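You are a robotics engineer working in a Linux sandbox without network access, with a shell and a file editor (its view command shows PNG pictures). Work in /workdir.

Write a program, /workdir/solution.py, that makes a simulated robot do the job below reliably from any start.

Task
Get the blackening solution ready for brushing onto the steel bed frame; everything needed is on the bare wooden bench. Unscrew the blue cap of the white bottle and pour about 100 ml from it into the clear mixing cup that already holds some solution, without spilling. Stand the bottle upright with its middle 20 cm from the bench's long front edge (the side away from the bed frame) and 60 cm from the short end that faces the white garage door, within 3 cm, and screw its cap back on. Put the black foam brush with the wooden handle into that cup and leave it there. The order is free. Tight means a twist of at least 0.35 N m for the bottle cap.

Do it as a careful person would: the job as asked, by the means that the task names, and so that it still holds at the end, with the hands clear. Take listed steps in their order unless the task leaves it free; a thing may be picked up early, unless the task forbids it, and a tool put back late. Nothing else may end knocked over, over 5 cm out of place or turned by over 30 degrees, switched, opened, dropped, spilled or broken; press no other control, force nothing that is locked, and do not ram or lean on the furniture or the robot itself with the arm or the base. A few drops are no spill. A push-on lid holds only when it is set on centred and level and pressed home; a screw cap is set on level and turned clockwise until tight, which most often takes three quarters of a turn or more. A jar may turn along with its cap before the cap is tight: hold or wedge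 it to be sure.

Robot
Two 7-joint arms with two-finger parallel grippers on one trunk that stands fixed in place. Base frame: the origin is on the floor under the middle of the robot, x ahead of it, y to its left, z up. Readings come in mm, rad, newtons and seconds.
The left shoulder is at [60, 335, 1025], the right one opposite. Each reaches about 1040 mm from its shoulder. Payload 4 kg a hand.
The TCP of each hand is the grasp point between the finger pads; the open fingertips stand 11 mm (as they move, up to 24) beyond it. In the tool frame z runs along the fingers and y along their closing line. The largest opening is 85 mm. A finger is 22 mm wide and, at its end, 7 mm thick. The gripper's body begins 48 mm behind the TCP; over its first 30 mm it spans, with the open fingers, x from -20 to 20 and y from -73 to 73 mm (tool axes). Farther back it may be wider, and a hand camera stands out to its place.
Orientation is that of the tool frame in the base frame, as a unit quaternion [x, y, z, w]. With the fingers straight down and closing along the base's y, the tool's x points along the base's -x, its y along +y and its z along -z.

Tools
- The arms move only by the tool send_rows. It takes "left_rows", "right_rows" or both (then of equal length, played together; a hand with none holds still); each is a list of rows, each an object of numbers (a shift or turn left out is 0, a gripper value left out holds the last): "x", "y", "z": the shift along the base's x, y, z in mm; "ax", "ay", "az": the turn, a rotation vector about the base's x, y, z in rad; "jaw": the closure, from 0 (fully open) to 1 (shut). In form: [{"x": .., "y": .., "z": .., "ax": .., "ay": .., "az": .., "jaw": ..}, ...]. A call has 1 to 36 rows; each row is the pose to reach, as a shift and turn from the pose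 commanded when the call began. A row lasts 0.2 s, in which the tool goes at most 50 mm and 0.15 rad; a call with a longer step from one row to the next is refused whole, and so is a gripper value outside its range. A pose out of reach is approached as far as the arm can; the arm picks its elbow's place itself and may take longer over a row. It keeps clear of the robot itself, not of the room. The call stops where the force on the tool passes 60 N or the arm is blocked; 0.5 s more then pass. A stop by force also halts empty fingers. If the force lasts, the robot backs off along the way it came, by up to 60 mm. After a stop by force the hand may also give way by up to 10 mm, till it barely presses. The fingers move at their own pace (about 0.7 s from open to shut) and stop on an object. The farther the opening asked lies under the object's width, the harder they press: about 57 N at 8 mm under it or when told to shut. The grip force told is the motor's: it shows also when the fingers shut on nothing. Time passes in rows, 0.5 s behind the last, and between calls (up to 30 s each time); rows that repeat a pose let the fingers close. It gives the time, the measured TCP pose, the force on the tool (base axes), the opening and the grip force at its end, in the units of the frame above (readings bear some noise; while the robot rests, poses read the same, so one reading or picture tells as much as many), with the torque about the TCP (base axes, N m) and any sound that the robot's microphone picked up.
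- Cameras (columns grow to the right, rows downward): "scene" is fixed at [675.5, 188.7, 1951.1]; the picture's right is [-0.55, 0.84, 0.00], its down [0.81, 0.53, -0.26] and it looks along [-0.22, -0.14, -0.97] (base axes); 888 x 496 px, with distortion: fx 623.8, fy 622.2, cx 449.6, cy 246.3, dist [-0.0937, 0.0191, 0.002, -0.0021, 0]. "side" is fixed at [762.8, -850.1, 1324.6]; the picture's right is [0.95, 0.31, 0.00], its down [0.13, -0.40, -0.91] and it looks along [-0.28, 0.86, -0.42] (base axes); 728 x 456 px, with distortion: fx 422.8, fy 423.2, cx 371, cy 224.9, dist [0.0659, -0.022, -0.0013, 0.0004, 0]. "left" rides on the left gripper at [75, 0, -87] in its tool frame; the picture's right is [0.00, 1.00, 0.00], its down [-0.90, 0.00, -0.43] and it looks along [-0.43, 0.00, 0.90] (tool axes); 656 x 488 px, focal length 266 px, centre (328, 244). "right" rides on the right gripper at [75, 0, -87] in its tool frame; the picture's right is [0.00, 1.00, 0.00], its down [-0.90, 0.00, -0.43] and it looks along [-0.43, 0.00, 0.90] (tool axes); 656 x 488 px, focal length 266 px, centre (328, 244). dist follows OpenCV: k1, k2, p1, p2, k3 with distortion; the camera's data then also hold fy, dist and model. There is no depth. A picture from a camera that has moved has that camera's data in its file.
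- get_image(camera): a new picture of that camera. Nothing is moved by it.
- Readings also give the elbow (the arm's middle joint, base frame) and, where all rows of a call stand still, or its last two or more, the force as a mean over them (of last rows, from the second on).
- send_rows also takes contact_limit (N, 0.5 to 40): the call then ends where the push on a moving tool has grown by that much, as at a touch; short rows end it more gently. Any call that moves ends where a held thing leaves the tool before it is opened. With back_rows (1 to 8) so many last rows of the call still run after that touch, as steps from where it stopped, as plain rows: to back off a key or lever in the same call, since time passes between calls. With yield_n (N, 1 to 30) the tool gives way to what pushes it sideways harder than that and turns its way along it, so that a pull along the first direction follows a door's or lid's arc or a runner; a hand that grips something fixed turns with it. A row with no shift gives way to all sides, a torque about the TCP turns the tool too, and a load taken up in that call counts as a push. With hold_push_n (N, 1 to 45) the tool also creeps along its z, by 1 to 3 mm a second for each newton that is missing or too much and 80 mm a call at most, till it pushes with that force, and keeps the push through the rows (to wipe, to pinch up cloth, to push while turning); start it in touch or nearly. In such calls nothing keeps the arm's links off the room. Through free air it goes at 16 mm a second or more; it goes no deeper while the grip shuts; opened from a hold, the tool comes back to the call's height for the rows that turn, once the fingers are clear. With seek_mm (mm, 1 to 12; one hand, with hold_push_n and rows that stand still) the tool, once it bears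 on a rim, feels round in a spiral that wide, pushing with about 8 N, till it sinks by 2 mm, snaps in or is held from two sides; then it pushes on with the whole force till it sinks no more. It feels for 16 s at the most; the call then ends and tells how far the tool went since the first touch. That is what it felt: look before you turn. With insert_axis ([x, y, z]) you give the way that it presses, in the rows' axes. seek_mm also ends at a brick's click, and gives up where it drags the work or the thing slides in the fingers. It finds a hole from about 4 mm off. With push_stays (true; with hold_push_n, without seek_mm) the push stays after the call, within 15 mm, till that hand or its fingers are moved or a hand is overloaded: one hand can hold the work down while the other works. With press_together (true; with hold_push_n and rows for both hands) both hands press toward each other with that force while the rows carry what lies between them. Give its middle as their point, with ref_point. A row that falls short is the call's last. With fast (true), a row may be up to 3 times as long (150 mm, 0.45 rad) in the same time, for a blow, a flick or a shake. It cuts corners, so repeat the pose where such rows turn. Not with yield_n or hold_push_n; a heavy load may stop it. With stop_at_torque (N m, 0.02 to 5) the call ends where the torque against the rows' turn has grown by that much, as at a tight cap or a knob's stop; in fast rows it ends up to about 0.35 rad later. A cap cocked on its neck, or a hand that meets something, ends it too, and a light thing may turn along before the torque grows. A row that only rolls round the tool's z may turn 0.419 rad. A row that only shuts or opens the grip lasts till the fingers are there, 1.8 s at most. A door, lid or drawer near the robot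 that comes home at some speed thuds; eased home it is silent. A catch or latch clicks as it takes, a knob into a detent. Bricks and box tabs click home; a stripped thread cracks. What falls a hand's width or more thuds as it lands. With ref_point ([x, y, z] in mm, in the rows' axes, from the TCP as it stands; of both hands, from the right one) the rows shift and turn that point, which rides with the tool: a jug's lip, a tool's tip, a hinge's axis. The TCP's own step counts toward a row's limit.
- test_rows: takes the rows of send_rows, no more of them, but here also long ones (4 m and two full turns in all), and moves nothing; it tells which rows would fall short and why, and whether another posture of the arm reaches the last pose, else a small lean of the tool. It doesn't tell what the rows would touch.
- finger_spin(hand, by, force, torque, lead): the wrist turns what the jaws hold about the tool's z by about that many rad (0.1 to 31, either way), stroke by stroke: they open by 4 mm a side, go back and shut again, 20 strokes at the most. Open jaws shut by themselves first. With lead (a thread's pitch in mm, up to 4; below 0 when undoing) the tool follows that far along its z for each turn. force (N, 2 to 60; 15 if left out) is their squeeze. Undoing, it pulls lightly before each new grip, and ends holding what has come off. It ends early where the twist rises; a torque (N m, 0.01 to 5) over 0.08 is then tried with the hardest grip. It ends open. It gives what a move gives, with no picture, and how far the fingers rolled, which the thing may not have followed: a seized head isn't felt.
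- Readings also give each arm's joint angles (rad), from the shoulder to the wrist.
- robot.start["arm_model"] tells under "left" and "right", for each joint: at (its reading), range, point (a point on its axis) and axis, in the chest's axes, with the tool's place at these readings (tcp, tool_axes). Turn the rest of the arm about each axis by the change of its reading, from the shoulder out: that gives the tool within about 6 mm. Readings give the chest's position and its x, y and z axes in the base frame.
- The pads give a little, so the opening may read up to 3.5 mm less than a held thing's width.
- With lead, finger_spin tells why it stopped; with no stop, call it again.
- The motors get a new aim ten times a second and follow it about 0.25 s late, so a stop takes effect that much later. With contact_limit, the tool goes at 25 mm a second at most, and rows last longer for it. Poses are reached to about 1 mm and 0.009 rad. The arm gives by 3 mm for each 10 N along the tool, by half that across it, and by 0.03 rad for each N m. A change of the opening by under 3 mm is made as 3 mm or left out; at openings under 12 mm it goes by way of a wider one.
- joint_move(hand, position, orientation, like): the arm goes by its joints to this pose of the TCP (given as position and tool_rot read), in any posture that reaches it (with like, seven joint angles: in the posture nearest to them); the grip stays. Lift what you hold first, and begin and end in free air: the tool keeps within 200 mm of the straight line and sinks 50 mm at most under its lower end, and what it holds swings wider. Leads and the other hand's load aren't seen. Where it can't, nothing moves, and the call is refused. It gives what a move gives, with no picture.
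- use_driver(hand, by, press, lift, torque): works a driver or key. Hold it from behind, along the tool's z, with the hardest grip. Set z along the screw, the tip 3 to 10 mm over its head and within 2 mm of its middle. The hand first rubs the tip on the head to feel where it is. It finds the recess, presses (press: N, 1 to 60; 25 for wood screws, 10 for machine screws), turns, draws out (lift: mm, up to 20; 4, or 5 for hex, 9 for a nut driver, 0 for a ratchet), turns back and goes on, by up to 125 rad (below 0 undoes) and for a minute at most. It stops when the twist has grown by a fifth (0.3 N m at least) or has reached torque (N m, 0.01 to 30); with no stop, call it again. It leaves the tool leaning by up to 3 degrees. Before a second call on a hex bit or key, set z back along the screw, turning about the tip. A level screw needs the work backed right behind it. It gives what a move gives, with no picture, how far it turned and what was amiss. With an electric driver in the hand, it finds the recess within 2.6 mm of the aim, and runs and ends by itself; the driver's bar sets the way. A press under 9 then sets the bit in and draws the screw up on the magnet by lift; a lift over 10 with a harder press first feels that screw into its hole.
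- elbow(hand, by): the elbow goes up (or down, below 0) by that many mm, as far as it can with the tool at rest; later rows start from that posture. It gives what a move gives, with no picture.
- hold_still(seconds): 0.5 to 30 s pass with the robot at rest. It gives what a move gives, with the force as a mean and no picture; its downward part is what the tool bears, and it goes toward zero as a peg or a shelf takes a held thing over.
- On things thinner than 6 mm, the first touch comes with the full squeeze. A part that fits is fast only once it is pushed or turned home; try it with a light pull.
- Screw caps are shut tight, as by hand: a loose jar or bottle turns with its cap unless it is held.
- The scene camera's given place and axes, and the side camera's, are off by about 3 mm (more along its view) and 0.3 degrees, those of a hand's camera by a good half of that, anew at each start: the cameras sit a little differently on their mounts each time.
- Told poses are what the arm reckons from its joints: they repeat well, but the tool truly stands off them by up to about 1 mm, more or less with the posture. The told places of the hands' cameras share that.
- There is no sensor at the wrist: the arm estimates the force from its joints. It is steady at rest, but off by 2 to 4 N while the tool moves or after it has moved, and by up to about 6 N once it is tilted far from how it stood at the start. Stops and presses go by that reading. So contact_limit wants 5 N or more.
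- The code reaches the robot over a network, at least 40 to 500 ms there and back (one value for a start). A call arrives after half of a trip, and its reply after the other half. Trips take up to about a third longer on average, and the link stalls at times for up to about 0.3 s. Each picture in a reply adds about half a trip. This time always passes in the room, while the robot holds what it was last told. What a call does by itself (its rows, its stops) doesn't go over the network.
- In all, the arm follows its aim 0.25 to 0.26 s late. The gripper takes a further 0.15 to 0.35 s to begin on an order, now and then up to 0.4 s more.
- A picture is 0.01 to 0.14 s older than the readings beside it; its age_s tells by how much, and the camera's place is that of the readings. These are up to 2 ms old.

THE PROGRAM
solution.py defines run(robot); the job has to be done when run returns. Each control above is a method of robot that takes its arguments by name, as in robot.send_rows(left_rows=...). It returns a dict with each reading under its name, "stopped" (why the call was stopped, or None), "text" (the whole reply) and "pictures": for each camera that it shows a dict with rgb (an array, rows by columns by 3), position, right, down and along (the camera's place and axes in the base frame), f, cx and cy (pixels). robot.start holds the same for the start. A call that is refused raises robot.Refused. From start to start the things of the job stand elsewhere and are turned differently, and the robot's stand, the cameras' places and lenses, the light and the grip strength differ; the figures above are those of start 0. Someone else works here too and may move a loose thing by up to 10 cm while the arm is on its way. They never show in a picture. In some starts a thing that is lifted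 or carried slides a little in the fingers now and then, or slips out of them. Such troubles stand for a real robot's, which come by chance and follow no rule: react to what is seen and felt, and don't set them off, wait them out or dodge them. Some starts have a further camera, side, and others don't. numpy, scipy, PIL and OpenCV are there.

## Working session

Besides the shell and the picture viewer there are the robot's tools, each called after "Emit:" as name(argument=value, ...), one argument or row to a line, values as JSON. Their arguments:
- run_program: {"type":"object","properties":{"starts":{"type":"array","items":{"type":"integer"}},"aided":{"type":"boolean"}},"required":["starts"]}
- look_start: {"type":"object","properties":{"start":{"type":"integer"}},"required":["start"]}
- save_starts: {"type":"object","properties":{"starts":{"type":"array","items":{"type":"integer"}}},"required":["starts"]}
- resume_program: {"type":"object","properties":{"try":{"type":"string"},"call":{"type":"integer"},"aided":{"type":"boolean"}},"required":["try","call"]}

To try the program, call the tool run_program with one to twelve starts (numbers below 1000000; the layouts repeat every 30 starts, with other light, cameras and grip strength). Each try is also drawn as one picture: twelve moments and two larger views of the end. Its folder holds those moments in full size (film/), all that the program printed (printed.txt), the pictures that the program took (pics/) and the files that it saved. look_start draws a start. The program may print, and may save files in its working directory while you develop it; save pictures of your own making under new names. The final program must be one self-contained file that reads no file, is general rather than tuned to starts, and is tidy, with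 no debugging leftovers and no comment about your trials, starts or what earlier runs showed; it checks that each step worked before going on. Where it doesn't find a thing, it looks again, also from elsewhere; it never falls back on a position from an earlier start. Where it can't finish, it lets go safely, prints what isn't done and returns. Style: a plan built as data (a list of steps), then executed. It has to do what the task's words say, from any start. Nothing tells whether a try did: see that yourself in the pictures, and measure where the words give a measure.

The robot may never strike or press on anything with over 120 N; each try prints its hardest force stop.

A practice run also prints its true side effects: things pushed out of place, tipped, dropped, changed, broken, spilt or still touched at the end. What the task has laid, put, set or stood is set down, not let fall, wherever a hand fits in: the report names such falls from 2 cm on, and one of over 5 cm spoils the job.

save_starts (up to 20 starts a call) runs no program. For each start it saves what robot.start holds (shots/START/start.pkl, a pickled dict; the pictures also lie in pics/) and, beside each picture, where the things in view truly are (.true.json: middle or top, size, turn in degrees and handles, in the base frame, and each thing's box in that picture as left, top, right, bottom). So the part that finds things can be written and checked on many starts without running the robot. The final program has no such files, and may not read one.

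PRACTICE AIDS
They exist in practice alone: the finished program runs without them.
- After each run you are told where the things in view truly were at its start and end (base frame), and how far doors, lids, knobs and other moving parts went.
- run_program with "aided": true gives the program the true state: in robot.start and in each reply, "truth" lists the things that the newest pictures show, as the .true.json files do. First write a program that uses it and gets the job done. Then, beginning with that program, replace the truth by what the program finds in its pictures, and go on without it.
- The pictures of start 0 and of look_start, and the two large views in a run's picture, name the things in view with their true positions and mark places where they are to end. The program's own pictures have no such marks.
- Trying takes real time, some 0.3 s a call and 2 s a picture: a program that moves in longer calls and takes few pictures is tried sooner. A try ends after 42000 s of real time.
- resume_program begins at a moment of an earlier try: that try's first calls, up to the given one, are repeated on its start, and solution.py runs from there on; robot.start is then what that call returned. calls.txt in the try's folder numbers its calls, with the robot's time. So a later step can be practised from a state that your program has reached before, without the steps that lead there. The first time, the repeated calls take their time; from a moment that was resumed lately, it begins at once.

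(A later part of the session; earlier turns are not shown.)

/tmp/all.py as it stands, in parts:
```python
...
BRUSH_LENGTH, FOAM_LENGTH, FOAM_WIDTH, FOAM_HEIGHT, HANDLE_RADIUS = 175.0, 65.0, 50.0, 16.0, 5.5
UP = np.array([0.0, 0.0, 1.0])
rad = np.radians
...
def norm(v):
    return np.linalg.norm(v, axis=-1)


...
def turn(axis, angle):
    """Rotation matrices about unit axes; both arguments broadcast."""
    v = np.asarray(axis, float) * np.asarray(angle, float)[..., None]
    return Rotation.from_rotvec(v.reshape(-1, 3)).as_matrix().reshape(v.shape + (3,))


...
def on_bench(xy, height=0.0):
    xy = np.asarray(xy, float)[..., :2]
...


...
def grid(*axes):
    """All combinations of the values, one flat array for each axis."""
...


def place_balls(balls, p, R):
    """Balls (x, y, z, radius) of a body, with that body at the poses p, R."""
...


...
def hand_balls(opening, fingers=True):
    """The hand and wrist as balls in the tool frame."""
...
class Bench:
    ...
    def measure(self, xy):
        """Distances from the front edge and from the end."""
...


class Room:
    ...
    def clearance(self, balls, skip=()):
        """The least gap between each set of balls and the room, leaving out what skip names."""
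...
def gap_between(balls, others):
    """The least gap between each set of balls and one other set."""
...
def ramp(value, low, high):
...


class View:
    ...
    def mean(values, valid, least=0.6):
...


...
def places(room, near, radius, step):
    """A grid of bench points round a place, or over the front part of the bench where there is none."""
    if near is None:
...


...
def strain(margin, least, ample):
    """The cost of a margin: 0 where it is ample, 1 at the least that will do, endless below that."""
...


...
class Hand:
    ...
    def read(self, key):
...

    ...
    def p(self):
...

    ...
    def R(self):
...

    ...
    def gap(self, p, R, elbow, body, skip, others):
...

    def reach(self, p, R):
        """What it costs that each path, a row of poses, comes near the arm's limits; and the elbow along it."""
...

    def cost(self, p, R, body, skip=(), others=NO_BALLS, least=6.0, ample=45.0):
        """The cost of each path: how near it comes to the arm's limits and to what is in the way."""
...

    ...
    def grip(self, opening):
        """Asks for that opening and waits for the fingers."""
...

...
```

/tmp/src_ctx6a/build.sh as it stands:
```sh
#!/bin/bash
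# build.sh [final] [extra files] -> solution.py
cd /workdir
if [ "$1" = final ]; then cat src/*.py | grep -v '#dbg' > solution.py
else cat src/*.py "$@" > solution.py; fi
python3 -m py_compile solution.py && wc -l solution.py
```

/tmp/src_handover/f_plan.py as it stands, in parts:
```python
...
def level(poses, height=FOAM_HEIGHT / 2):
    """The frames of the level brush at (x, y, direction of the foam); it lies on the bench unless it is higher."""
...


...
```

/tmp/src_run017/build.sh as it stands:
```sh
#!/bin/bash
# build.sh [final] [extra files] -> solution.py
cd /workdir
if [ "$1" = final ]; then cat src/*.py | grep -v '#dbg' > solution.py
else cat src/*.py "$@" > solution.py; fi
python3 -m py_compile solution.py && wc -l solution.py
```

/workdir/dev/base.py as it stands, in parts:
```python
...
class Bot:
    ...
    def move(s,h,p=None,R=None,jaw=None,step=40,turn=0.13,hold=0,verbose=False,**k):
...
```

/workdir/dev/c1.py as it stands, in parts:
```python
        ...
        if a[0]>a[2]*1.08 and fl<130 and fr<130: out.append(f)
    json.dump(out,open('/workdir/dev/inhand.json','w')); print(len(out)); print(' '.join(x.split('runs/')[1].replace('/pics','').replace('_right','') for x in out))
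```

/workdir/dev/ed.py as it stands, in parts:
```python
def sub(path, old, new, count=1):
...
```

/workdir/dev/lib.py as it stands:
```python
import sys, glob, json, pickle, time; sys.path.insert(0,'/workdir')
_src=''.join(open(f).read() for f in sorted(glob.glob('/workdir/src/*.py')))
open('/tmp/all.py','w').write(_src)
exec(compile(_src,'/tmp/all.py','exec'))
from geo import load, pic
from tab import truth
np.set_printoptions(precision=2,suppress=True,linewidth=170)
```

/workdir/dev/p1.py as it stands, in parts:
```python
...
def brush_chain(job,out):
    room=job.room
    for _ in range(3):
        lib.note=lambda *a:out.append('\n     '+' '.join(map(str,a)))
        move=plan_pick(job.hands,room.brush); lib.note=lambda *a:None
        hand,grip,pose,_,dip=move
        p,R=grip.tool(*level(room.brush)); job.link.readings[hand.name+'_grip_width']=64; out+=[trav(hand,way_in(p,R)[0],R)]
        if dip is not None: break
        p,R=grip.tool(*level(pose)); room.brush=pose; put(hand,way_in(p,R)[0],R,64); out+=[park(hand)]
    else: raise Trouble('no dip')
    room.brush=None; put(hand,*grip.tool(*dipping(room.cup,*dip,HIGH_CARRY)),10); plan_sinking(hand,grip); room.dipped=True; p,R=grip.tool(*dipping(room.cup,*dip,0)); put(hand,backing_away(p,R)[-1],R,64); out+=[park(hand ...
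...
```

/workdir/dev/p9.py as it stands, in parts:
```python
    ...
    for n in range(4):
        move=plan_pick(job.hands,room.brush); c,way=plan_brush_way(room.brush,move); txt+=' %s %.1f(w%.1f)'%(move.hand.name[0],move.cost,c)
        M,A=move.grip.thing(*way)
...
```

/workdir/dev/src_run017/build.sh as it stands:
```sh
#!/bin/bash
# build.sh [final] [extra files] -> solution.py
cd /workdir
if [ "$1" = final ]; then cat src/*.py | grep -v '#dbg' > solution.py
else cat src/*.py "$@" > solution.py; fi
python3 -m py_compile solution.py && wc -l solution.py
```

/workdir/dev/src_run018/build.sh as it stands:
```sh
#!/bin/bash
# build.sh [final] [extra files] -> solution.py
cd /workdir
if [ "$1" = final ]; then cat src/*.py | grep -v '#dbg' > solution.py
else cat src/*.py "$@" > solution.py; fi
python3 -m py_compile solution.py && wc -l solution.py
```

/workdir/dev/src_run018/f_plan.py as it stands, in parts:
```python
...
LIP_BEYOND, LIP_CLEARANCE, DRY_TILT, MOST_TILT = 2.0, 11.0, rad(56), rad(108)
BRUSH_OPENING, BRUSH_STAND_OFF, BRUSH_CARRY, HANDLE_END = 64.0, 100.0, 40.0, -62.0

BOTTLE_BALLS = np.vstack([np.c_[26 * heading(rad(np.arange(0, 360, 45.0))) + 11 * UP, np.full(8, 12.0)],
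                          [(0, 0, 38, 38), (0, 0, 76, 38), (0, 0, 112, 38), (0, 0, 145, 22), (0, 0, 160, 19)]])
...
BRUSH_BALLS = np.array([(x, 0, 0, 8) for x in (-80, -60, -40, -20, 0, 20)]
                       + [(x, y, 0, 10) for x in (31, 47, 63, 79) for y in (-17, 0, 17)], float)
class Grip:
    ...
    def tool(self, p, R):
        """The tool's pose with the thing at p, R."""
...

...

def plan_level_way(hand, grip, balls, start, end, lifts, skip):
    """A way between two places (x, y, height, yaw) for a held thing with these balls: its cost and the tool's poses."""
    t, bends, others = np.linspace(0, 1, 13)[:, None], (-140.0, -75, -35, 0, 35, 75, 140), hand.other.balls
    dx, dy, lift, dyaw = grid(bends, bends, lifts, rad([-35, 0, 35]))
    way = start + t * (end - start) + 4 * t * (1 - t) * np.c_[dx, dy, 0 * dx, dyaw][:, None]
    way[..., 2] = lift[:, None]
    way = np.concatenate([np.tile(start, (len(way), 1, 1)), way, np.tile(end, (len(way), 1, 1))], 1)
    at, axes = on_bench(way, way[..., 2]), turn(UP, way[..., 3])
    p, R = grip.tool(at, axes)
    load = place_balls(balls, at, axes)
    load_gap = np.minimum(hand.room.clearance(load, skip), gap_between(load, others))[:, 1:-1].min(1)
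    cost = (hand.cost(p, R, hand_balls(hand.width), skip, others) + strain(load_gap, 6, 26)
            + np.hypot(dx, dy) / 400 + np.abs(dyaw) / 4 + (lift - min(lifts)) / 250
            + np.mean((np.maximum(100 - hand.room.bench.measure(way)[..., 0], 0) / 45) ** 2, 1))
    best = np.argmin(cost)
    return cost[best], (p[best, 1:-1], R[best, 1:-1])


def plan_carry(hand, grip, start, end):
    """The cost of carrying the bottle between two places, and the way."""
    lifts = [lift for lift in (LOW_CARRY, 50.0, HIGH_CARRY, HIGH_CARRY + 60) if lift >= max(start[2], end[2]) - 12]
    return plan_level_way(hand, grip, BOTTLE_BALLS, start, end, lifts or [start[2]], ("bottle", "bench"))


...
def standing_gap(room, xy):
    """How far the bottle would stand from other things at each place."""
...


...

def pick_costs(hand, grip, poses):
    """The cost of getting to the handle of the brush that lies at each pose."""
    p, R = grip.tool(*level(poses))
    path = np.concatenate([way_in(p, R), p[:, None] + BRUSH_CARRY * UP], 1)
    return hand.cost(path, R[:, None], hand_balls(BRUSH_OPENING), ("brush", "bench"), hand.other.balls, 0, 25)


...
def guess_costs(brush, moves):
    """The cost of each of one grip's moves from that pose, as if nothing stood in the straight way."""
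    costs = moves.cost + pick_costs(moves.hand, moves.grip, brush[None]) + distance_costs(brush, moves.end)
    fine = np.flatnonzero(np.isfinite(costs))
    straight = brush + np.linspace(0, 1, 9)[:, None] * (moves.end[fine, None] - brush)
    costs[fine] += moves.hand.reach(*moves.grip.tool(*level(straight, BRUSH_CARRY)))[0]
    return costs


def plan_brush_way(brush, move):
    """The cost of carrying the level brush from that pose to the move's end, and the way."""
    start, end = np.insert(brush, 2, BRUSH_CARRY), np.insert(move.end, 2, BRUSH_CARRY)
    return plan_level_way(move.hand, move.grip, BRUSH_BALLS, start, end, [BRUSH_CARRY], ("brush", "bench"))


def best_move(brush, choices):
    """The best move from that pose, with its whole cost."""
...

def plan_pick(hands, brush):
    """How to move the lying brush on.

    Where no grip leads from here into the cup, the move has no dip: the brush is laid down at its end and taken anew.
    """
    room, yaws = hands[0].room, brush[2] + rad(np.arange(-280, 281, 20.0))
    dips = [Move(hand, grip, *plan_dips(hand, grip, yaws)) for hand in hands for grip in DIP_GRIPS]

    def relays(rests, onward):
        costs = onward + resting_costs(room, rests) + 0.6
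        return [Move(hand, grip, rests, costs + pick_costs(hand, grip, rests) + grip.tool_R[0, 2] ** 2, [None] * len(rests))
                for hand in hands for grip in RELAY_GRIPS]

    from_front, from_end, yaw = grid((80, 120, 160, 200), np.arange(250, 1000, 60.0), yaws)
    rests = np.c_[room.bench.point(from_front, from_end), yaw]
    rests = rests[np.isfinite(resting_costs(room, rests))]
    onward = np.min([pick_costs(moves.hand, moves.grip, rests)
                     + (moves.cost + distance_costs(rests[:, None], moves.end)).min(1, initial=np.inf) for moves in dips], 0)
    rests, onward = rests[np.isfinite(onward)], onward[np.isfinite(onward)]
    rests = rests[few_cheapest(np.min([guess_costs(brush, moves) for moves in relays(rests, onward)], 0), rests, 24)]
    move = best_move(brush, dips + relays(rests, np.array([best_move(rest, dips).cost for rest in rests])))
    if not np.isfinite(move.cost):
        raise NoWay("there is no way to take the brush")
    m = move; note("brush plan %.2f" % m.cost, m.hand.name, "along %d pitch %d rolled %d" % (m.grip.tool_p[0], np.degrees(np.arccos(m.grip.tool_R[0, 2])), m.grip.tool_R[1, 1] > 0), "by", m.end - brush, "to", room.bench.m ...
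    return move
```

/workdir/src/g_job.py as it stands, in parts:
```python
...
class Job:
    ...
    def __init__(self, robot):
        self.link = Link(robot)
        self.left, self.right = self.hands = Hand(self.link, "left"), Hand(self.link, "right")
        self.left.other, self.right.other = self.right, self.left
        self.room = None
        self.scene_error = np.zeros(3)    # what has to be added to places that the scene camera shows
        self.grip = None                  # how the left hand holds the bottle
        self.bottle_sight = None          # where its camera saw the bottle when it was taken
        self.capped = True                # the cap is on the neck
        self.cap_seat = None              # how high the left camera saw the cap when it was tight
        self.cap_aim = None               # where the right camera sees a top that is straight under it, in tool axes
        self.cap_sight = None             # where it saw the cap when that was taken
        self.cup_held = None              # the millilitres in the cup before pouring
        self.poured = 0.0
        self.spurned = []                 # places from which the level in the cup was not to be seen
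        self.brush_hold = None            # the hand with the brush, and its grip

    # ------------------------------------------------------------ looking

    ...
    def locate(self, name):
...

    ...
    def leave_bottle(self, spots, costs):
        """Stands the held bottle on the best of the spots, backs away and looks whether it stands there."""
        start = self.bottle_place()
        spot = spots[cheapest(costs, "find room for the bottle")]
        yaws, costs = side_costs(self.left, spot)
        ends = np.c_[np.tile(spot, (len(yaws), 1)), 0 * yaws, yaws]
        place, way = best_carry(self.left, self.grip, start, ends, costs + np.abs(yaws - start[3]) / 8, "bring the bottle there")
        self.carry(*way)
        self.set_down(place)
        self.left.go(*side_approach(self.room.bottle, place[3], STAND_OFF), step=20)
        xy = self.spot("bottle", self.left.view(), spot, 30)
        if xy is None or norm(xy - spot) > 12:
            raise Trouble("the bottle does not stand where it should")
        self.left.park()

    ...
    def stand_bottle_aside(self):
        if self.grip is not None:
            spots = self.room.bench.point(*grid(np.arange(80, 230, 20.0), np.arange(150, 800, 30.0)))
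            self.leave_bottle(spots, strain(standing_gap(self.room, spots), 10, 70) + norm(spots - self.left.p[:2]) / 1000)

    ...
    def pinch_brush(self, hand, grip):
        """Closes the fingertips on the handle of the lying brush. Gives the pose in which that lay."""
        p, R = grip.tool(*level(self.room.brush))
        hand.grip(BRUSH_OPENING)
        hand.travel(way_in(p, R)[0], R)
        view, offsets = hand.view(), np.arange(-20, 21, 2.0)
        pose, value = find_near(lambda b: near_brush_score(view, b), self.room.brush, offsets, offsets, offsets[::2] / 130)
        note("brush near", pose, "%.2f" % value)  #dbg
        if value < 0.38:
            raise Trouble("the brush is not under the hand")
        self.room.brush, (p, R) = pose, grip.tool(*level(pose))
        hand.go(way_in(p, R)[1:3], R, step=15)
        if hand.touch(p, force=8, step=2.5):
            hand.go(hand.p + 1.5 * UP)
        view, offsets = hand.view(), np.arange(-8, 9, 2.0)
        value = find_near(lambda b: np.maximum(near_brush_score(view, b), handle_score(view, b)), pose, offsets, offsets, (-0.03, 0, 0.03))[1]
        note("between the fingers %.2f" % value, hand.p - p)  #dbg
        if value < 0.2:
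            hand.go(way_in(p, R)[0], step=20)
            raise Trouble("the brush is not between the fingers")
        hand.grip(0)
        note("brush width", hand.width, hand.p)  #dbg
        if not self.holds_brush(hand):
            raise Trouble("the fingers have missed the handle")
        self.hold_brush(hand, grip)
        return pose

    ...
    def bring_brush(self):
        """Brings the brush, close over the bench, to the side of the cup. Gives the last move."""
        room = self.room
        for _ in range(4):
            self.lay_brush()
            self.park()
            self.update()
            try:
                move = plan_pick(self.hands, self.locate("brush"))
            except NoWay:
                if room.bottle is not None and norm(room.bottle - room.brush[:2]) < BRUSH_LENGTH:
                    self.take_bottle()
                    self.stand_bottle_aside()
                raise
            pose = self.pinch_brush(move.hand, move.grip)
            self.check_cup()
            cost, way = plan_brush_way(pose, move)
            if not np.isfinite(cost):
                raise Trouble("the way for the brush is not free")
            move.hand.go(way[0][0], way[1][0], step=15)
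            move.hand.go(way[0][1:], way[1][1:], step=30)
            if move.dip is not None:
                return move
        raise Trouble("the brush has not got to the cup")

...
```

```bash
cd /workdir && cat > /tmp/e.py <<'EOF'
import sys; sys.path.insert(0,'/workdir/dev')
from ed import sub
sub('f_plan.py','''    """A way between two places (x, y, height, yaw) for a held thing with these balls: its cost and the tool's poses."""
''','''    """A way between two places (x, y, height, yaw) for a held thing with these balls: its cost and the tool's poses.

    A thing that is too near another one at the start has to get clear of that within the first part of the way.
    """
''')
sub('f_plan.py','''    load_gap = np.minimum(hand.room.clearance(load, skip), gap_between(load, others))[:, 1:-1].min(1)
''','''    load_gap = np.minimum(hand.room.clearance(load, skip), gap_between(load, others))[:, 1:-1]
    load_gap = (load_gap + np.maximum(8 - load_gap[:, :1], 0) * ramp(t[:, 0], 0.25, 0)).min(1)
''')
sub('f_plan.py','''BRUSH_OPENING, BRUSH_STAND_OFF, BRUSH_CARRY, HANDLE_END = 64.0, 100.0, 40.0, -62.0''',
'''BRUSH_OPENING, NARROW_OPENING, BRUSH_STAND_OFF, BRUSH_CARRY, HANDLE_END = 64.0, 32.0, 100.0, 40.0, -62.0''')
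sub('f_plan.py','''def pick_costs(hand, grip, poses):''','''def pick_costs(hand, grip, poses, opening=BRUSH_OPENING):''')
sub('f_plan.py','''    return hand.cost(path, R[:, None], hand_balls(BRUSH_OPENING), ("brush", "bench"), hand.other.balls, 0, 25)
''','''    return hand.cost(path, R[:, None], hand_balls(opening), ("brush", "bench"), hand.other.balls, 0, 25)


def best_opening(hand, grip, brush):
    """The cost of getting to the handle of the brush at that pose, and the opening; a narrow one is for tight places."""
    return min((pick_costs(hand, grip, brush[None], opening)[0] + penalty, opening)
               for opening, penalty in ((BRUSH_OPENING, 0.0), (NARROW_OPENING, 1.0)))
''')
sub('f_plan.py','''moves.cost + pick_costs(moves.hand, moves.grip, brush[None]) + distance_costs''','''moves.cost + best_opening(moves.hand, moves.grip, brush)[0] + distance_costs''')
sub('g_job.py','''        p, R = grip.tool(*level(self.room.brush))
        hand.grip(BRUSH_OPENING)
''','''        p, R = grip.tool(*level(self.room.brush))
        hand.grip(best_opening(hand, grip, self.room.brush)[1])
''')
sub('g_job.py','''norm(xy - spot) > 12:''','''norm(xy - spot) > 20:''')
sub('g_job.py','''strain(standing_gap(self.room, spots), 10, 70) + norm(spots - self.left.p[:2]) / 1000)''','''strain(standing_gap(self.room, spots), 10, 130) + norm(spots - self.left.p[:2]) / 1500)''')
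EOF
python3 /tmp/e.py && cd dev && sed -i "s/job.link.readings\[hand.name+'_grip_width'\]=64; out+=\[trav/job.link.readings[hand.name+'_grip_width']=w=best_opening(hand,grip,room.brush)[1]; out+=['open %d'%w,trav/" p1.py && python3 p11.py go | cut -c1-200
```

```text
== 23 [642.    46.     4.41] cup [714.54 102.  ] bottle [756.05 -50.86] front 555.8022161025871 lifted gap -9
ok 
     brush plan 5.04 left along 3 pitch 110 rolled 1 by [ 33.9  253.11   0.35] to [120. 250.] yaw -87 RELAY open 64 1.0(0,50,4.3) 0.3(0,0,0.9) 
     brush plan 1.53 left along -66 pitch 58 rolled 0 by [-35.45  11.54   0.  ] to [ 84.55 238.44] yaw -87 spin -40 lean 0 open 64 0.5(0,0,3.9) 0.5(110,0,1.5)
== 3 [ 800.88 -263.08    4.32] cup [684.39 345.02] bottle [ 754.97 -108.33] front 555.975265621076 lifted gap 13
BAD
== 7 [ 773.94 -264.67    3.95] cup [555.11 122.16] bottle [706.37 -44.92] front 506.1953641435995 lifted gap 4
ok 
     brush plan 4.19 right along 3 pitch 110 rolled 1 by [-107.52   29.74   -2.44] to [160. 790.] yaw 86 RELAY open 64 0.4(0,50,1.4) 0.4(50,0,1.0) 
     brush plan 2.32 right along -66 pitch 58 rolled 0 by [-116.93  129.77    0.  ] to [ 43.1 660.2] yaw 86 spin 80 lean 0 open 64 0.5(0,0,4.0) 0.6(110,0,1.9)
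== 8 [ 846.73 -255.71    4.24] cup [629.56 344.83] bottle [753.04 -50.37] front 553.8201583597546 lifted gap 12
BAD
== 14 [ 713.44 -508.79    6.06] cup [617.48 250.27] bottle [707.47 -98.49] front 508.9771297346896 lifted gap 5
ok 
     brush plan 4.10 right along -65 pitch 70 rolled 0 by [ -6.3 280.3   0. ] to [200. 730.] yaw -12 RELAY open 64 0.3(0,0,2.3) 0.3(0,0,1.0) 
     brush plan 2.41 left along -66 pitch 58 rolled 0 by [-123.55  298.08    1.4 ] to [ 75.7  432.23] yaw 67 spin 40 lean 0 open 64 0.8(0,110,3.2) 0.3(110,0,1.0)
== 15 [ 849.79 -214.98    4.73] cup [622.79 319.05] bottle [754.84  -7.1 ] front 554.210436064531 lifted gap 13
BAD
== 15 [ 834.17 -204.57    4.73] cup [622.79 319.05] bottle [754.84  -7.1 ] front 554.210436064531 lifted gap 28
BAD
== 23 [619.19 101.83   4.47] cup [714.54 102.  ] bottle [756.05 -50.86] front 555.8022161025871 lifted gap 29
BAD
== 23 [628.24 100.67   4.47] cup [714.54 102.  ] bottle [756.05 -50.86] front 555.8022161025871 lifted gap 21
BAD
== 23 [655.76 -36.37   4.47] cup [714.54 102.  ] bottle [756.05 -50.86] front 555.8022161025871 lifted gap 10
BAD
== 28 [ 827.86 -282.75    4.26] cup [750.59 154.57] bottle [757.49  -3.56] front 558.8098752092642 lifted gap 1
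ok 
     brush plan 4.64 right along 5 pitch 130 rolled 0 by [-150.78   89.36    0.7 ] to [120. 790.] yaw -75 RELAY open 64 0.6(0,0,3.9) 0.3(0,0,1.0) 
     brush plan 2.56 left along -66 pitch 58 rolled 0 by [-38.7  504.99  -0.35] to [ 80.19 285.09] yaw -95 spin -40 lean 0 open 64 0.6(0,110,1.3) 0.5(110,0,1.4)
```

```bash
cd /workdir && cat > /tmp/e.py <<'EOF'
import sys; sys.path.insert(0,'/workdir/dev')
from ed import sub
s=open('/workdir/src/f_plan.py').read()
a=s.index('def plan_level_way'); b=s.index('def plan_carry')
new='''def least_gap(gaps):
    """The least gap along each way; one that is too small at the start has the first quarter of the way to grow."""
    return (gaps + np.maximum(8 - gaps[:, :1], 0) * ramp(np.linspace(0, 1, gaps.shape[1]), 0.25, 0)).min(1)


def plan_level_way(hand, grip, balls, width, start, end, lifts, skip):
    """A way between two places (x, y, height, yaw) for a held thing with these balls: its cost and the tool's poses."""
    t, bends, others = np.linspace(0, 1, 13)[:, None], (-140.0, -75, -35, 0, 35, 75, 140), hand.other.balls
    dx, dy, lift, dyaw = grid(bends, bends, lifts, rad([-35, 0, 35]))
    way = start + t * (end - start) + 4 * t * (1 - t) * np.c_[dx, dy, 0 * dx, dyaw][:, None]
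    way[..., 2] = lift[:, None]
    way = np.concatenate([np.tile(start, (len(way), 1, 1)), way, np.tile(end, (len(way), 1, 1))], 1)
    at, axes = on_bench(way, way[..., 2]), turn(UP, way[..., 3])
    p, R = grip.tool(at, axes)
    cost, elbow = hand.reach(p, R)
    cost += (np.hypot(dx, dy) / 400 + np.abs(dyaw) / 4 + (lift - min(lifts)) / 250
             + np.mean((np.maximum(100 - hand.room.bench.measure(way)[..., 0], 0) / 45) ** 2, 1))
    fine = np.isfinite(cost)
    load = place_balls(balls, at[fine, 1:-1], axes[fine, 1:-1])
    cost[fine] += (strain(least_gap(np.minimum(hand.room.clearance(load, skip), gap_between(load, others))), 6, 26)
                   + strain(least_gap(hand.gap(p[fine, 1:], R[fine, 1:], elbow[fine, 1:], hand_balls(width), skip, others)), 6, 45))
    best = np.argmin(cost)
    return cost[best], (p[best, 1:-1], R[best, 1:-1])


'''
open('/workdir/src/f_plan.py','w').write(s[:a]+new+s[b:])
sub('f_plan.py','plan_level_way(hand, grip, BOTTLE_BALLS, start,','plan_level_way(hand, grip, BOTTLE_BALLS, hand.width, start,')
sub('f_plan.py','''    return plan_level_way(move.hand, move.grip, BRUSH_BALLS, start, end, [BRUSH_CARRY], ("brush", "bench"))''','''    return plan_level_way(move.hand, move.grip, BRUSH_BALLS, 2 * HANDLE_RADIUS, start, end, [BRUSH_CARRY], ("brush", "bench"))''')
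EOF
python3 /tmp/e.py && cd dev && python3 p11.py go | cut -c1-200
```

```text
== 23 [642.    46.     4.41] cup [714.54 102.  ] bottle [756.05 -50.86] front 555.8022161025871 lifted gap -9
ok 
     brush plan 4.72 left along 3 pitch 110 rolled 1 by [ 33.9  253.11   0.35] to [120. 250.] yaw -87 RELAY open 64 1.0(0,50,4.3) 0.3(0,0,0.9) 
     brush plan 1.53 left along -66 pitch 58 rolled 0 by [-35.45  11.54   0.  ] to [ 84.55 238.44] yaw -87 spin -40 lean 0 open 64 0.5(0,0,3.9) 0.5(110,0,1.5)
== 3 [ 800.88 -263.08    4.32] cup [684.39 345.02] bottle [ 754.97 -108.33] front 555.975265621076 lifted gap 13
ok 
     brush plan 7.12 right along 5 pitch 130 rolled 0 by [-126.03   84.89    0.7 ] to [120. 670.] yaw -72 RELAY open 32 0.8(0,180,4.2) 0.4(0,0,1.1) 
     brush plan 3.41 left along -66 pitch 58 rolled 0 by [-23.93 342.36   2.44] to [ 95.5  327.68] yaw 67 spin 39 lean 0 open 64 0.5(0,110,1.4) 0.3(110,0,0.9)
== 7 [ 773.94 -264.67    3.95] cup [555.11 122.16] bottle [706.37 -44.92] front 506.1953641435995 lifted gap 4
ok 
     brush plan 4.19 right along 3 pitch 110 rolled 1 by [-107.52   29.74   -2.44] to [160. 790.] yaw 86 RELAY open 64 0.4(0,50,1.4) 0.4(50,0,1.0) 
     brush plan 2.32 right along -66 pitch 58 rolled 0 by [-116.93  129.77    0.  ] to [ 43.1 660.2] yaw 86 spin 80 lean 0 open 64 0.5(0,0,4.0) 0.6(110,0,1.9)
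== 8 [ 846.73 -255.71    4.24] cup [629.56 344.83] bottle [753.04 -50.37] front 553.8201583597546 lifted gap 12
ok 
     brush plan 6.67 right along 5 pitch 130 rolled 0 by [-173.93   15.44    0.7 ] to [120. 790.] yaw -77 RELAY open 32 0.8(0,110,4.2) 0.3(0,0,1.0) 
     brush plan 2.66 left along -66 pitch 58 rolled 0 by [-54.   398.26   2.79] to [ 65.48 391.81] yaw 82 spin 39 lean 0 open 64 0.6(0,110,1.4) 0.3(110,0,1.1)
== 14 [ 713.44 -508.79    6.06] cup [617.48 250.27] bottle [707.47 -98.49] front 508.9771297346896 lifted gap 5
ok 
     brush plan 3.92 right along -62 pitch 90 rolled 0 by [ -6.3 280.3   0. ] to [200. 730.] yaw -12 RELAY open 64 0.4(0,0,2.3) 0.4(110,0,0.8) 
     brush plan 2.38 left along -66 pitch 58 rolled 0 by [-123.55  298.08    1.4 ] to [ 75.7  432.23] yaw 67 spin 40 lean 0 open 64 0.8(0,110,3.2) 0.3(110,0,1.0)
== 15 [ 849.79 -214.98    4.73] cup [622.79 319.05] bottle [754.84  -7.1 ] front 554.210436064531 lifted gap 13
BAD
== 15 [ 834.17 -204.57    4.73] cup [622.79 319.05] bottle [754.84  -7.1 ] front 554.210436064531 lifted gap 28
BAD
== 23 [619.19 101.83   4.47] cup [714.54 102.  ] bottle [756.05 -50.86] front 555.8022161025871 lifted gap 29
ok 
     brush plan 3.40 left along -66 pitch 58 rolled 0 by [ -4.9  155.11   0.  ] to [ 58.37 292.14] yaw -103 spin -40 lean 0 open 64 0.4(0,110,0.7) 0.5(110,0,1.5)
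== 23 [628.24 100.67   4.47] cup [714.54 102.  ] bottle [756.05 -50.86] front 555.8022161025871 lifted gap 21
ok 
     brush plan 4.30 left along -66 pitch 58 rolled 0 by [-13.95 156.27   0.  ] to [ 58.37 292.14] yaw -103 spin -40 lean 0 open 32 0.4(0,110,0.7) 0.5(110,0,1.5)
== 23 [655.76 -36.37   4.47] cup [714.54 102.  ] bottle [756.05 -50.86] front 555.8022161025871 lifted gap 10
ok 
     brush plan 5.75 right along 5 pitch 130 rolled 0 by [-19.68 -84.54   0.35] to [ 80. 670.] yaw -83 RELAY open 64 0.7(0,110,3.9) 0.3(0,0,0.8) 
     brush plan 3.28 left along -66 pitch 58 rolled 0 by [-21.78 377.85  -0.35] to [ 58.37 292.14] yaw -103 spin -40 lean 0 open 64 0.5(0,110,1.1) 0.5(110,0,1.5)
== 28 [ 827.86 -282.75    4.26] cup [750.59 154.57] bottle [757.49  -3.56] front 558.8098752092642 lifted gap 1
ok 
     brush plan 4.57 right along 5 pitch 130 rolled 0 by [-150.78   89.36    0.7 ] to [120. 790.] yaw -75 RELAY open 64 0.6(0,0,3.9) 0.3(0,0,1.0) 
     brush plan 2.50 left along -66 pitch 58 rolled 0 by [-38.7  504.99  -0.35] to [ 80.19 285.09] yaw -95 spin -40 lean 0 open 64 0.6(0,110,1.3) 0.5(110,0,1.4)
```

```bash
cd /workdir && cat dev/x_brush.py && cd dev && (timeout 500 python3 p1.py $(seq 0 14) > /tmp/a.txt & timeout 500 python3 p1.py $(seq 15 29) > /tmp/b.txt; wait); grep -c TROUBLE /tmp/a.txt /tmp/b.txt; grep -c inf /tmp/a.txt /tmp/b.txt; grep -h -o "open [0-9]*" /tmp/a.txt /tmp/b.txt | sort | uniq -c; grep -c RELAY /tmp/a.txt /tmp/b.txt
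```

```text
def run(robot):
    job = Job(robot)
    job.survey()
    attempt(job, Step("stand the bottle", Job.place_bottle))
    print("done" if attempt(job, Step("dip the brush", Job.dip_brush)) else "NOT DONE")
    note("t %.0f" % job.link.readings["clock"], "END")
/tmp/a.txt:0
/tmp/b.txt:0
/tmp/a.txt:11
/tmp/b.txt:13
     55 open 64
/tmp/a.txt:14
/tmp/b.txt:11
```

```bash
cd /workdir && grep -o ".\{60\}inf.\{20\}" /tmp/a.txt /tmp/b.txt | grep -v "here inf" | head; cat > /tmp/x.py <<'EOF'


def best_opening(hand, grip, brush):
    return pick_costs(hand, grip, brush[None], NARROW_OPENING)[0], NARROW_OPENING
EOF
cat /tmp/x.py dev/x_brush.py > dev/x_narrow.py && src/build.sh dev/x_narrow.py
```

```text
2271 solution.py
```

Emit:
run_program(
  starts=[173,72,3,8,15,28],
)

```text
start 173: the program ran to its end; ended at 295 s after 119 calls; force stops 0; side effects: none; picture: runs/024_start173/film.png
truly, at the start (base frame, mm): blackener bottle middle [601.0, 207.0, 884.0], turned 91.0 degrees; mixing cup middle [715.0, 102.0, 862.0], turned -101.0 degrees; bare bench top top [955.0, -115.0, 800.0], turned -90.0 degrees; foam brush middle [596.0, 14.0, 808.0], turned -103.0 degrees; bottle cap middle [601.0, 207.0, 963.0], turned 91.0 degrees
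truly, at the end (base frame, mm): blackener bottle middle [755.0, -53.0, 884.0], turned 171.0 degrees; mixing cup middle [715.0, 102.0, 862.0], turned -102.0 degrees; bare bench top top [955.0, -115.0, 800.0], turned -90.0 degrees; foam brush middle [734.0, 100.0, 890.0], turned -178.0 degrees
done

start 72: the program ran to its end; ended at 173 s after 81 calls; force stops 0; side effects: none; picture: runs/024_start72/film.png
truly, at the start (base frame, mm): blackener bottle middle [757.0, 12.0, 884.0], turned 86.0 degrees; mixing cup middle [695.0, 415.0, 862.0], turned -42.0 degrees; bare bench top top [955.0, -115.0, 800.0], turned -90.0 degrees; foam brush middle [683.0, -314.0, 808.0], turned 177.0 degrees
truly, at the end (base frame, mm): blackener bottle middle [756.0, -50.0, 884.0], turned 87.0 degrees; mixing cup middle [695.0, 415.0, 862.0], turned -42.0 degrees; bare bench top top [955.0, -115.0, 800.0], turned -90.0 degrees; foam brush middle [706.0, 400.0, 890.0], turned 120.0 degrees
done

start 3: the program ran to its end; ended at 185 s after 81 calls; force stops 0; side effects: none; picture: runs/024_start3/film.png
truly, at the start (base frame, mm): blackener bottle middle [677.0, -25.0, 884.0], turned -90.0 degrees; mixing cup middle [682.0, 354.0, 862.0], turned 3.0 degrees; bare bench top top [955.0, -165.0, 800.0], turned -90.0 degrees; foam brush middle [716.0, -264.0, 808.0], turned -112.0 degrees; bottle cap middle [677.0, -25.0, 963.0], turned -90.0 degrees
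truly, at the end (base frame, mm): blackener bottle middle [757.0, -110.0, 884.0], turned -90.0 degrees; mixing cup middle [682.0, 354.0, 862.0], turned 3.0 degrees; bare bench top top [955.0, -165.0, 800.0], turned -90.0 degrees; foam brush middle [684.0, 374.0, 889.0], turned -92.0 degrees
truly, parts that move: degreaser spray trigger turns from 0 (shut) to 20 (open) degrees: -0 at the start, -0 to -0 on the way, -0 at the end
done

start 8: the program ran to its end; ended at 179 s after 82 calls; force stops 0; side effects: none; picture: runs/024_start8/film.png
truly, at the start (base frame, mm): blackener bottle middle [759.0, 84.0, 884.0], turned 29.0 degrees; mixing cup middle [631.0, 342.0, 862.0], turned 82.0 degrees; bare bench top top [955.0, -115.0, 800.0], turned -90.0 degrees; foam brush middle [797.0, -263.0, 808.0], turned -116.0 degrees; bottle cap middle [759.0, 84.0, 963.0], turned 29.0 degrees
truly, at the end (base frame, mm): blackener bottle middle [751.0, -50.0, 884.0], turned 29.0 degrees; mixing cup middle [631.0, 342.0, 862.0], turned 82.0 degrees; bare bench top top [955.0, -115.0, 800.0], turned -90.0 degrees; foam brush middle [645.0, 330.0, 890.0], turned 141.0 degrees
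done

start 15: the program ran to its end; ended at 163 s after 82 calls; force stops 0; side effects: none; picture: runs/024_start15/film.png
truly, at the start (base frame, mm): blackener bottle middle [605.0, 139.0, 884.0], turned 118.0 degrees; mixing cup middle [623.0, 325.0, 862.0], turned 176.0 degrees; bare bench top top [955.0, -65.0, 800.0], turned -90.0 degrees; foam brush middle [761.0, -222.0, 808.0], turned -89.0 degrees; bottle cap middle [605.0, 139.0, 963.0], turned 118.0 degrees
truly, at the end (base frame, mm): blackener bottle middle [754.0, -8.0, 884.0], turned 118.0 degrees; mixing cup middle [623.0, 325.0, 862.0], turned 176.0 degrees; bare bench top top [955.0, -65.0, 800.0], turned -90.0 degrees; foam brush middle [616.0, 344.0, 889.0], turned -74.0 degrees
done

start 28: the program ran to its end; ended at 174 s after 82 calls; force stops 0; side effects: none; picture: runs/024_start28/film.png
truly, at the start (base frame, mm): blackener bottle middle [683.0, 19.0, 884.0], turned 22.0 degrees; mixing cup middle [747.0, 160.0, 862.0], turned 93.0 degrees; bare bench top top [955.0, -65.0, 800.0], turned -90.0 degrees; foam brush middle [757.0, -254.0, 808.0], turned -115.0 degrees; bottle cap middle [683.0, 19.0, 963.0], turned 22.0 degrees
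truly, at the end (base frame, mm): blackener bottle middle [759.0, -3.0, 884.0], turned 33.0 degrees; mixing cup middle [747.0, 160.0, 862.0], turned 93.0 degrees; bare bench top top [955.0, -65.0, 800.0], turned -90.0 degrees; foam brush middle [755.0, 177.0, 890.0], turned -114.0 degrees
done
```

```bash
cd /workdir && for s in 173 72 3 8 15 28; do echo "== $s"; grep -E "brush plan|brush near|between the|brush width|TROUBLE|MOVED|in hand|lowered" runs/024_start$s/notes.txt | cut -c1-150; done
```

```text
== 173
brush plan 4.23 left along 3 pitch 110 rolled 1 by [ 81.15 288.77   0.35] to [120. 250.] yaw -83 RELAY
brush near [594.17  13.23   4.49] 0.76
between the fingers 0.41 [ 0.5  -0.18  0.29]
brush width 10.0 [594.    9.9 829.3]
brush plan 3.89 left along -66 pitch 58 rolled 0 by [-62.64 -47.19  -0.35] to [ 56.72 297.46] yaw -103 spin -80 lean -14
brush near [673.75 302.45  -1.45] 0.68
between the fingers 0.60 [-0.06 -0.12 -0.2 ]
brush width 10.0 [665.4 368.8 828.6]
brush in hand [1.35 0.9  0.01] 0.67
brush in hand [2.65 0.41 0.  ] 0.75
lowered [ 0.43 -0.1   1.39] 10.0
== 72
brush plan 3.93 right along 0 pitch 90 rolled 1 by [29.06 71.73  2.44] to [160. 790.] yaw -43 RELAY
brush near [ 680.33 -314.58    3.08] 0.88
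between the fingers 0.42 [-0.13 -0.02  0.15]
brush width 9.9 [ 680.2 -314.7  827.6]
brush plan 2.81 left along -66 pitch 58 rolled 0 by [-88.2  488.58   2.09] to [ 70.26 301.7 ] yaw 75 spin 40 lean 0
brush near [ 712.07 -237.85   -0.77] 0.75
between the fingers 0.72 [-0.57  1.06 -0.5 ]
brush width 9.9 [ 663.5 -190.3  828.1]
brush in hand [ 1.68 -1.83  0.01] 0.65
brush in hand [ 1.64 -1.51  0.02] 0.71
lowered [-0.14  0.63  1.29] 9.9
== 3
brush plan 3.74 right along 0 pitch 90 rolled 0 by [ -3.95 -25.74   1.05] to [160. 790.] yaw -52 RELAY
brush near [ 718.28 -262.33    4.33] 0.78
between the fingers 0.41 [0.22 0.43 0.15]
brush width 9.9 [ 718.5 -261.9  826.5]
brush plan 2.92 left along -66 pitch 58 rolled 0 by [-63.81 461.53   2.09] to [ 96.06 327.82] yaw 67 spin 40 lean 0
brush near [ 715.1  -300.48   -0.9 ] 0.79
between the fingers 0.68 [-0.35 -0.24 -0.3 ]
brush width 9.9 [ 673.5 -248.2  828.3]
brush in hand [ 2.28  1.19 -0.01] 0.71
brush in hand [ 1.93  0.2  -0.01] 0.76
lowered [ 1.   -0.36 -0.34] 9.9
== 8
brush plan 3.68 right along 3 pitch 110 rolled 0 by [-120.3    19.01    0.7 ] to [120. 790.] yaw -76 RELAY
brush near [ 795.06 -268.18    4.27] 0.46
between the fingers 0.34 [-0.16  0.21 -0.41]
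brush width 9.9 [ 793.7 -270.9  828.4]
brush plan 2.58 left along -66 pitch 58 rolled 0 by [-52.93 398.56   2.79] to [ 66.46 391.89] yaw 83 spin 40 lean 0
brush near [ 671.16 -236.08   -1.34] 0.73
between the fingers 0.70 [ 0.08 -0.17 -0.5 ]
brush width 9.9 [ 655.8 -171.2  828.1]
brush in hand [2.59 1.58 0.01] 0.67
brush in hand [2.06 0.49 0.  ] 0.74
lowered [-0.17 -0.32  0.39] 9.9
== 15
brush plan 4.70 right along -56 pitch 130 rolled 0 by [-84.48  27.16   0.35] to [120. 790.] yaw -69 RELAY
brush near [ 761.1  -230.93    4.74] 0.48
between the fingers 0.29 [-0.2   0.04  0.19]
brush width 9.9 [ 759.6 -174.9  827.6]
brush plan 2.62 left along -66 pitch 58 rolled 0 by [-31.27 347.59   2.44] to [ 89.01 442.61] yaw 70 spin 40 lean 0
brush near [ 671.62 -189.04   -1.21] 0.76
between the fingers 0.75 [-0.27 -0.04 -0.7 ]
brush width 9.9 [ 647.6 -126.6  828.6]
brush in hand [1.23 1.02 0.24] 0.68
brush in hand [1.41 0.9  0.34] 0.79
lowered [ 0.   -0.43  0.42] 9.9
== 28
brush plan 3.54 right along 3 pitch 110 rolled 0 by [-83.72  63.9    0.7 ] to [120. 790.] yaw -76 RELAY
brush near [ 753.82 -258.03    4.26] 0.48
between the fingers 0.32 [-0.61 -0.34  0.39]
brush width 9.9 [ 752.  -261.2  829.5]
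brush plan 2.46 left along -66 pitch 58 rolled 0 by [-38.37 504.04  -0.35] to [ 80.33 285.11] yaw -96 spin -40 lean 0
brush near [ 674.55 -185.07   -1.31] 0.78
between the fingers 0.73 [-0.49  0.17  0.4 ]
brush width 9.9 [ 657.2 -120.2  829.1]
brush in hand [2.21 1.06 0.01] 0.71
brush in hand [1.99 1.11 0.01] 0.75
lowered [-0.1  -0.05  1.69] 9.9
```

```bash
cd /workdir && for f in runs/01[67]_*/notes.txt runs/023_*/notes.txt; do awk -v f=$(echo $f | cut -d/ -f2) '/brush plan/{g=$4" "$6" "$8" "$10} /brush near/{n=$NF} /between the fingers [0-9]/{print n, $4, g, f}' $f; done | sort -n | head -24; echo; grep -h "held \[" runs/017_*/notes.txt runs/023_*/notes.txt | sed 's/.*\] //' | awk '{print $1}' | sort -n | head -5 | xargs; grep -h "cap in hand" runs/017_*/notes.txt runs/023_*/notes.txt | sed 's/.*\] //' | awk '{print $1}' | sort -n | head -8 | xargs;  grep -h "^top " runs/017_*/notes.txt runs/023_*/notes.txt | sed 's/^top \[[^]]*\] //' | awk '{print $1}' | sort -n | head -8 | xargs; grep -h "bottle close" runs/017_*/notes.txt runs/023_*/notes.txt | awk '{print $NF}' | sort -n | head -12 | xargs;  grep -h "cup close" runs/017_*/notes.txt runs/023_*/notes.txt | awk '{print $NF}' | sort -n | head -8 | xargs; grep -h "cap seen" runs/017_*/notes.txt runs/023_*/notes.txt | awk '{print $NF}' | sort -n | head -8 | xargs; grep -h "brush in hand" runs/017_*/notes.txt runs/023_*/notes.txt | awk '{print $NF}' | sort -n | head -8 | xargs; grep -h "foam share" runs/017_*/notes.txt runs/023_*/notes.txt | awk '{print $NF}' | sort -n | xargs; grep -h "cap far" runs/017_*/notes.txt runs/023_*/notes.txt | awk '{print $NF}' | sort -n | head -12| xargs; grep -h " clear " runs/017_*/notes.txt runs/023_*/notes.txt | awk '{print $10}' | sort -n | head -12| xargs;  grep -h " clear " runs/017_*/notes.txt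 runs/023_*/notes.txt | awk '{print $12}' | sort -n | head -12| xargs
```

```text
0.45 0.35 right 3 110 0 017_start64
0.49 0.32 right -56 130 0 023_start75
0.53 0.35 right 3 110 0 016_start28
0.61 0.46 right 3 110 0 017_start68
0.63 0.71 right -67 49 0 023_start79
0.64 0.51 right 0 90 0 023_start73
0.66 0.10 left 3 110 1 023_start173
0.66 0.47 right 0 90 0 017_start65
0.67 0.54 left -66 58 0 016_start23
0.68 0.55 right 0 90 0 016_start13
0.69 0.50 right 0 90 0 017_start60
0.71 0.53 right 0 90 0 017_start62
0.71 0.67 right -62 90 0 023_start74
0.72 0.53 right 0 90 0 017_start63
0.73 0.15 left -66 58 0 017_start66
0.73 0.59 right -62 90 0 017_start63
0.73 0.71 right -65 70 0 017_start71
0.73 0.76 left -66 58 0 017_start64
0.74 0.05 left -66 58 0 016_start23
0.74 0.50 right 0 90 0 023_start77
0.74 0.70 right -62 90 0 023_start76
0.74 0.73 left -66 58 0 017_start68
0.75 0.67 left 3 110 1 016_start23
0.75 0.68 right -62 90 0 023_start149

0.58 0.59 0.60 0.60 0.61
0.43 0.44 0.46 0.48 0.49 0.49 0.49 0.50
0.64 0.67 0.68 0.69 0.70 0.70 0.71 0.71
0.45 0.46 0.46 0.46 0.49 0.49 0.50 0.50 0.51 0.53 0.53 0.55
0.45 0.53 0.64 0.68 0.69 0.71 0.73 0.75
0.51 0.52 0.52 0.52 0.53 0.53 0.54 0.54
0.60 0.63 0.64 0.64 0.65 0.65 0.65 0.66
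0.56 0.59 0.59 0.59 0.60 0.61 0.61 0.62 0.63 0.66 0.67 0.69 0.72 0.72 0.79 0.83 0.83 0.84 0.87 0.89 0.90 0.94 0.94
0.38 0.38 0.38 0.38 0.38 0.38 0.39 0.43 0.44 0.48 0.72 0.73
0.37 0.38 0.38 0.40 0.41 0.41 0.42 0.42 0.43 0.43 0.44 0.44
0.44 0.45 0.45 0.45 0.45 0.45 0.45 0.45 0.46 0.46 0.46 0.46
```

```bash
cd /workdir && cat > /tmp/e.py <<'EOF'
import sys; sys.path.insert(0,'/workdir/dev')
from ed import sub
sub('f_plan.py','''def plan_pick(hands, brush):
    """How to move the lying brush on.
''','''def plan_pick(hands, brush, missed):
    """How to move the lying brush on; the hands and grips that have missed it come last.
''')
sub('f_plan.py','''    move = best_move(brush, dips + relays(rests, np.array([best_move(rest, dips).cost for rest in rests])))
''','''    choices = dips + relays(rests, np.array([best_move(rest, dips).cost for rest in rests]))
    move = best_move(brush, [moves._replace(cost=moves.cost + 0.7 * missed.count(moves[:2])) for moves in choices])
''')
sub('g_job.py','''plan_pick(self.hands, self.locate("brush"))''','''plan_pick(self.hands, self.locate("brush"), self.missed)''')
sub('g_job.py','''            pose = self.pinch_brush(move.hand, move.grip)
''','''            self.missed.append(move[:2])
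            pose = self.pinch_brush(move.hand, move.grip)
            self.missed.pop()
''')
sub('g_job.py','''        self.brush_hold = None            # the hand with the brush, and its grip
''','''        self.brush_hold = None            # the hand with the brush, and its grip
        self.missed = []                  # hands and grips that have not got hold of the brush
''')
sub('g_job.py','if value < 0.38:','if value < 0.34:')
EOF
python3 /tmp/e.py && sed -i 's/plan_pick(job.hands,room.brush)/plan_pick(job.hands,room.brush,[])/' dev/p1.py dev/p9.py && cat dev/p7.py
```

```text
# planner on random layouts: p7.py seed count
from p1 import *
rnd=np.random.default_rng(int(sys.argv[1]))
for n in range(int(sys.argv[2])):
    s=int(rnd.integers(40)); job=setup(s); room=job.room; B=room.bench
    while True:
        b=B.point(rnd.uniform(45,240),rnd.uniform(280,780)); c=B.point(rnd.uniform(55,235),rnd.uniform(90,520)); r=np.r_[B.point(rnd.uniform(60,245),rnd.uniform(520,1040)),rnd.uniform(-3.14,3.14)]
        g=B.point(200.,600.); pts=r[:2]+np.linspace(-87,87,8)[:,None]*heading(r[2])[:2]
        if norm(b-c)>115 and norm(pts-b).min()>70 and norm(pts-c).min()>85 and norm(c-g)>125 and norm(pts-g).min()>55 and B.measure(pts)[:,0].min()>8 and B.measure(pts)[:,0].max()<290: break
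    room.bottle,room.cup,room.brush=b,c,r
    out=chain(job,[]); bad='TROUBLE' in out
    print('BAD' if bad else 'ok',s,'front %.0f'%B.corner[0],np.round(b),np.round(c),np.round(r,1),out[-1] if bad else '','| RELAY' if 'relay' in out else '',flush=True)
```

```bash
cd /workdir/dev && (timeout 560 python3 p7.py 11 60 > /tmp/a.txt 2>&1 & timeout 560 python3 p7.py 12 60 > /tmp/b.txt 2>&1; wait); cat /tmp/a.txt /tmp/b.txt | cut -d' ' -f1 | sort | uniq -c; grep -h -v "^ok" /tmp/a.txt /tmp/b.txt | cut -c1-200; cd .. && awk 'length>128{print FILENAME": "FNR": "length}' src/*.py | wc -l; grep -v '#dbg' src/*.py | awk -F: '{l=$0; sub(/^[^:]*:/,"",l); if (length(l)>125) print length(l), $1}' | sort -n | tail -30 | xargs
```

```text
      7 BAD
    101 ok
BAD 38 front 557 [737. 247.] [618. 100.] [ 725.7 -126.6   -1.1] there is no way to take the brush 
BAD 28 front 559 [704. 188.] [790. 465.] [ 677.2 -208.9   -3. ] there is no way to take the brush 
BAD 28 front 559 [731. 235.] [615. 252.] [ 714.8 -373.7   -0.5] there is no way to take 
BAD 8 front 554 [750.  59.] [632.  77.] [ 741.4 -270.1    1.1] there is no way to take 
BAD 37 front 508 [ 615. -172.] [602.  49.] [751.5   1.4  -1.1] there is no way to take the brush 
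BAD 30 front 457 [ 505. -148.] [600.  89.] [611.3 -14.5  -2.7] there is no way to take the brush 
BAD 12 front 558 [606. -79.] [785. 121.] [ 763.  -365.4   -1.7] there is no way to take the brush 
12
126 src/f_plan.py 127 src/g_job.py 129 src/f_plan.py 129 src/g_job.py 130 src/b_arm.py 130 src/f_plan.py 132 src/f_plan.py 132 src/g_job.py 142 src/g_job.py
```

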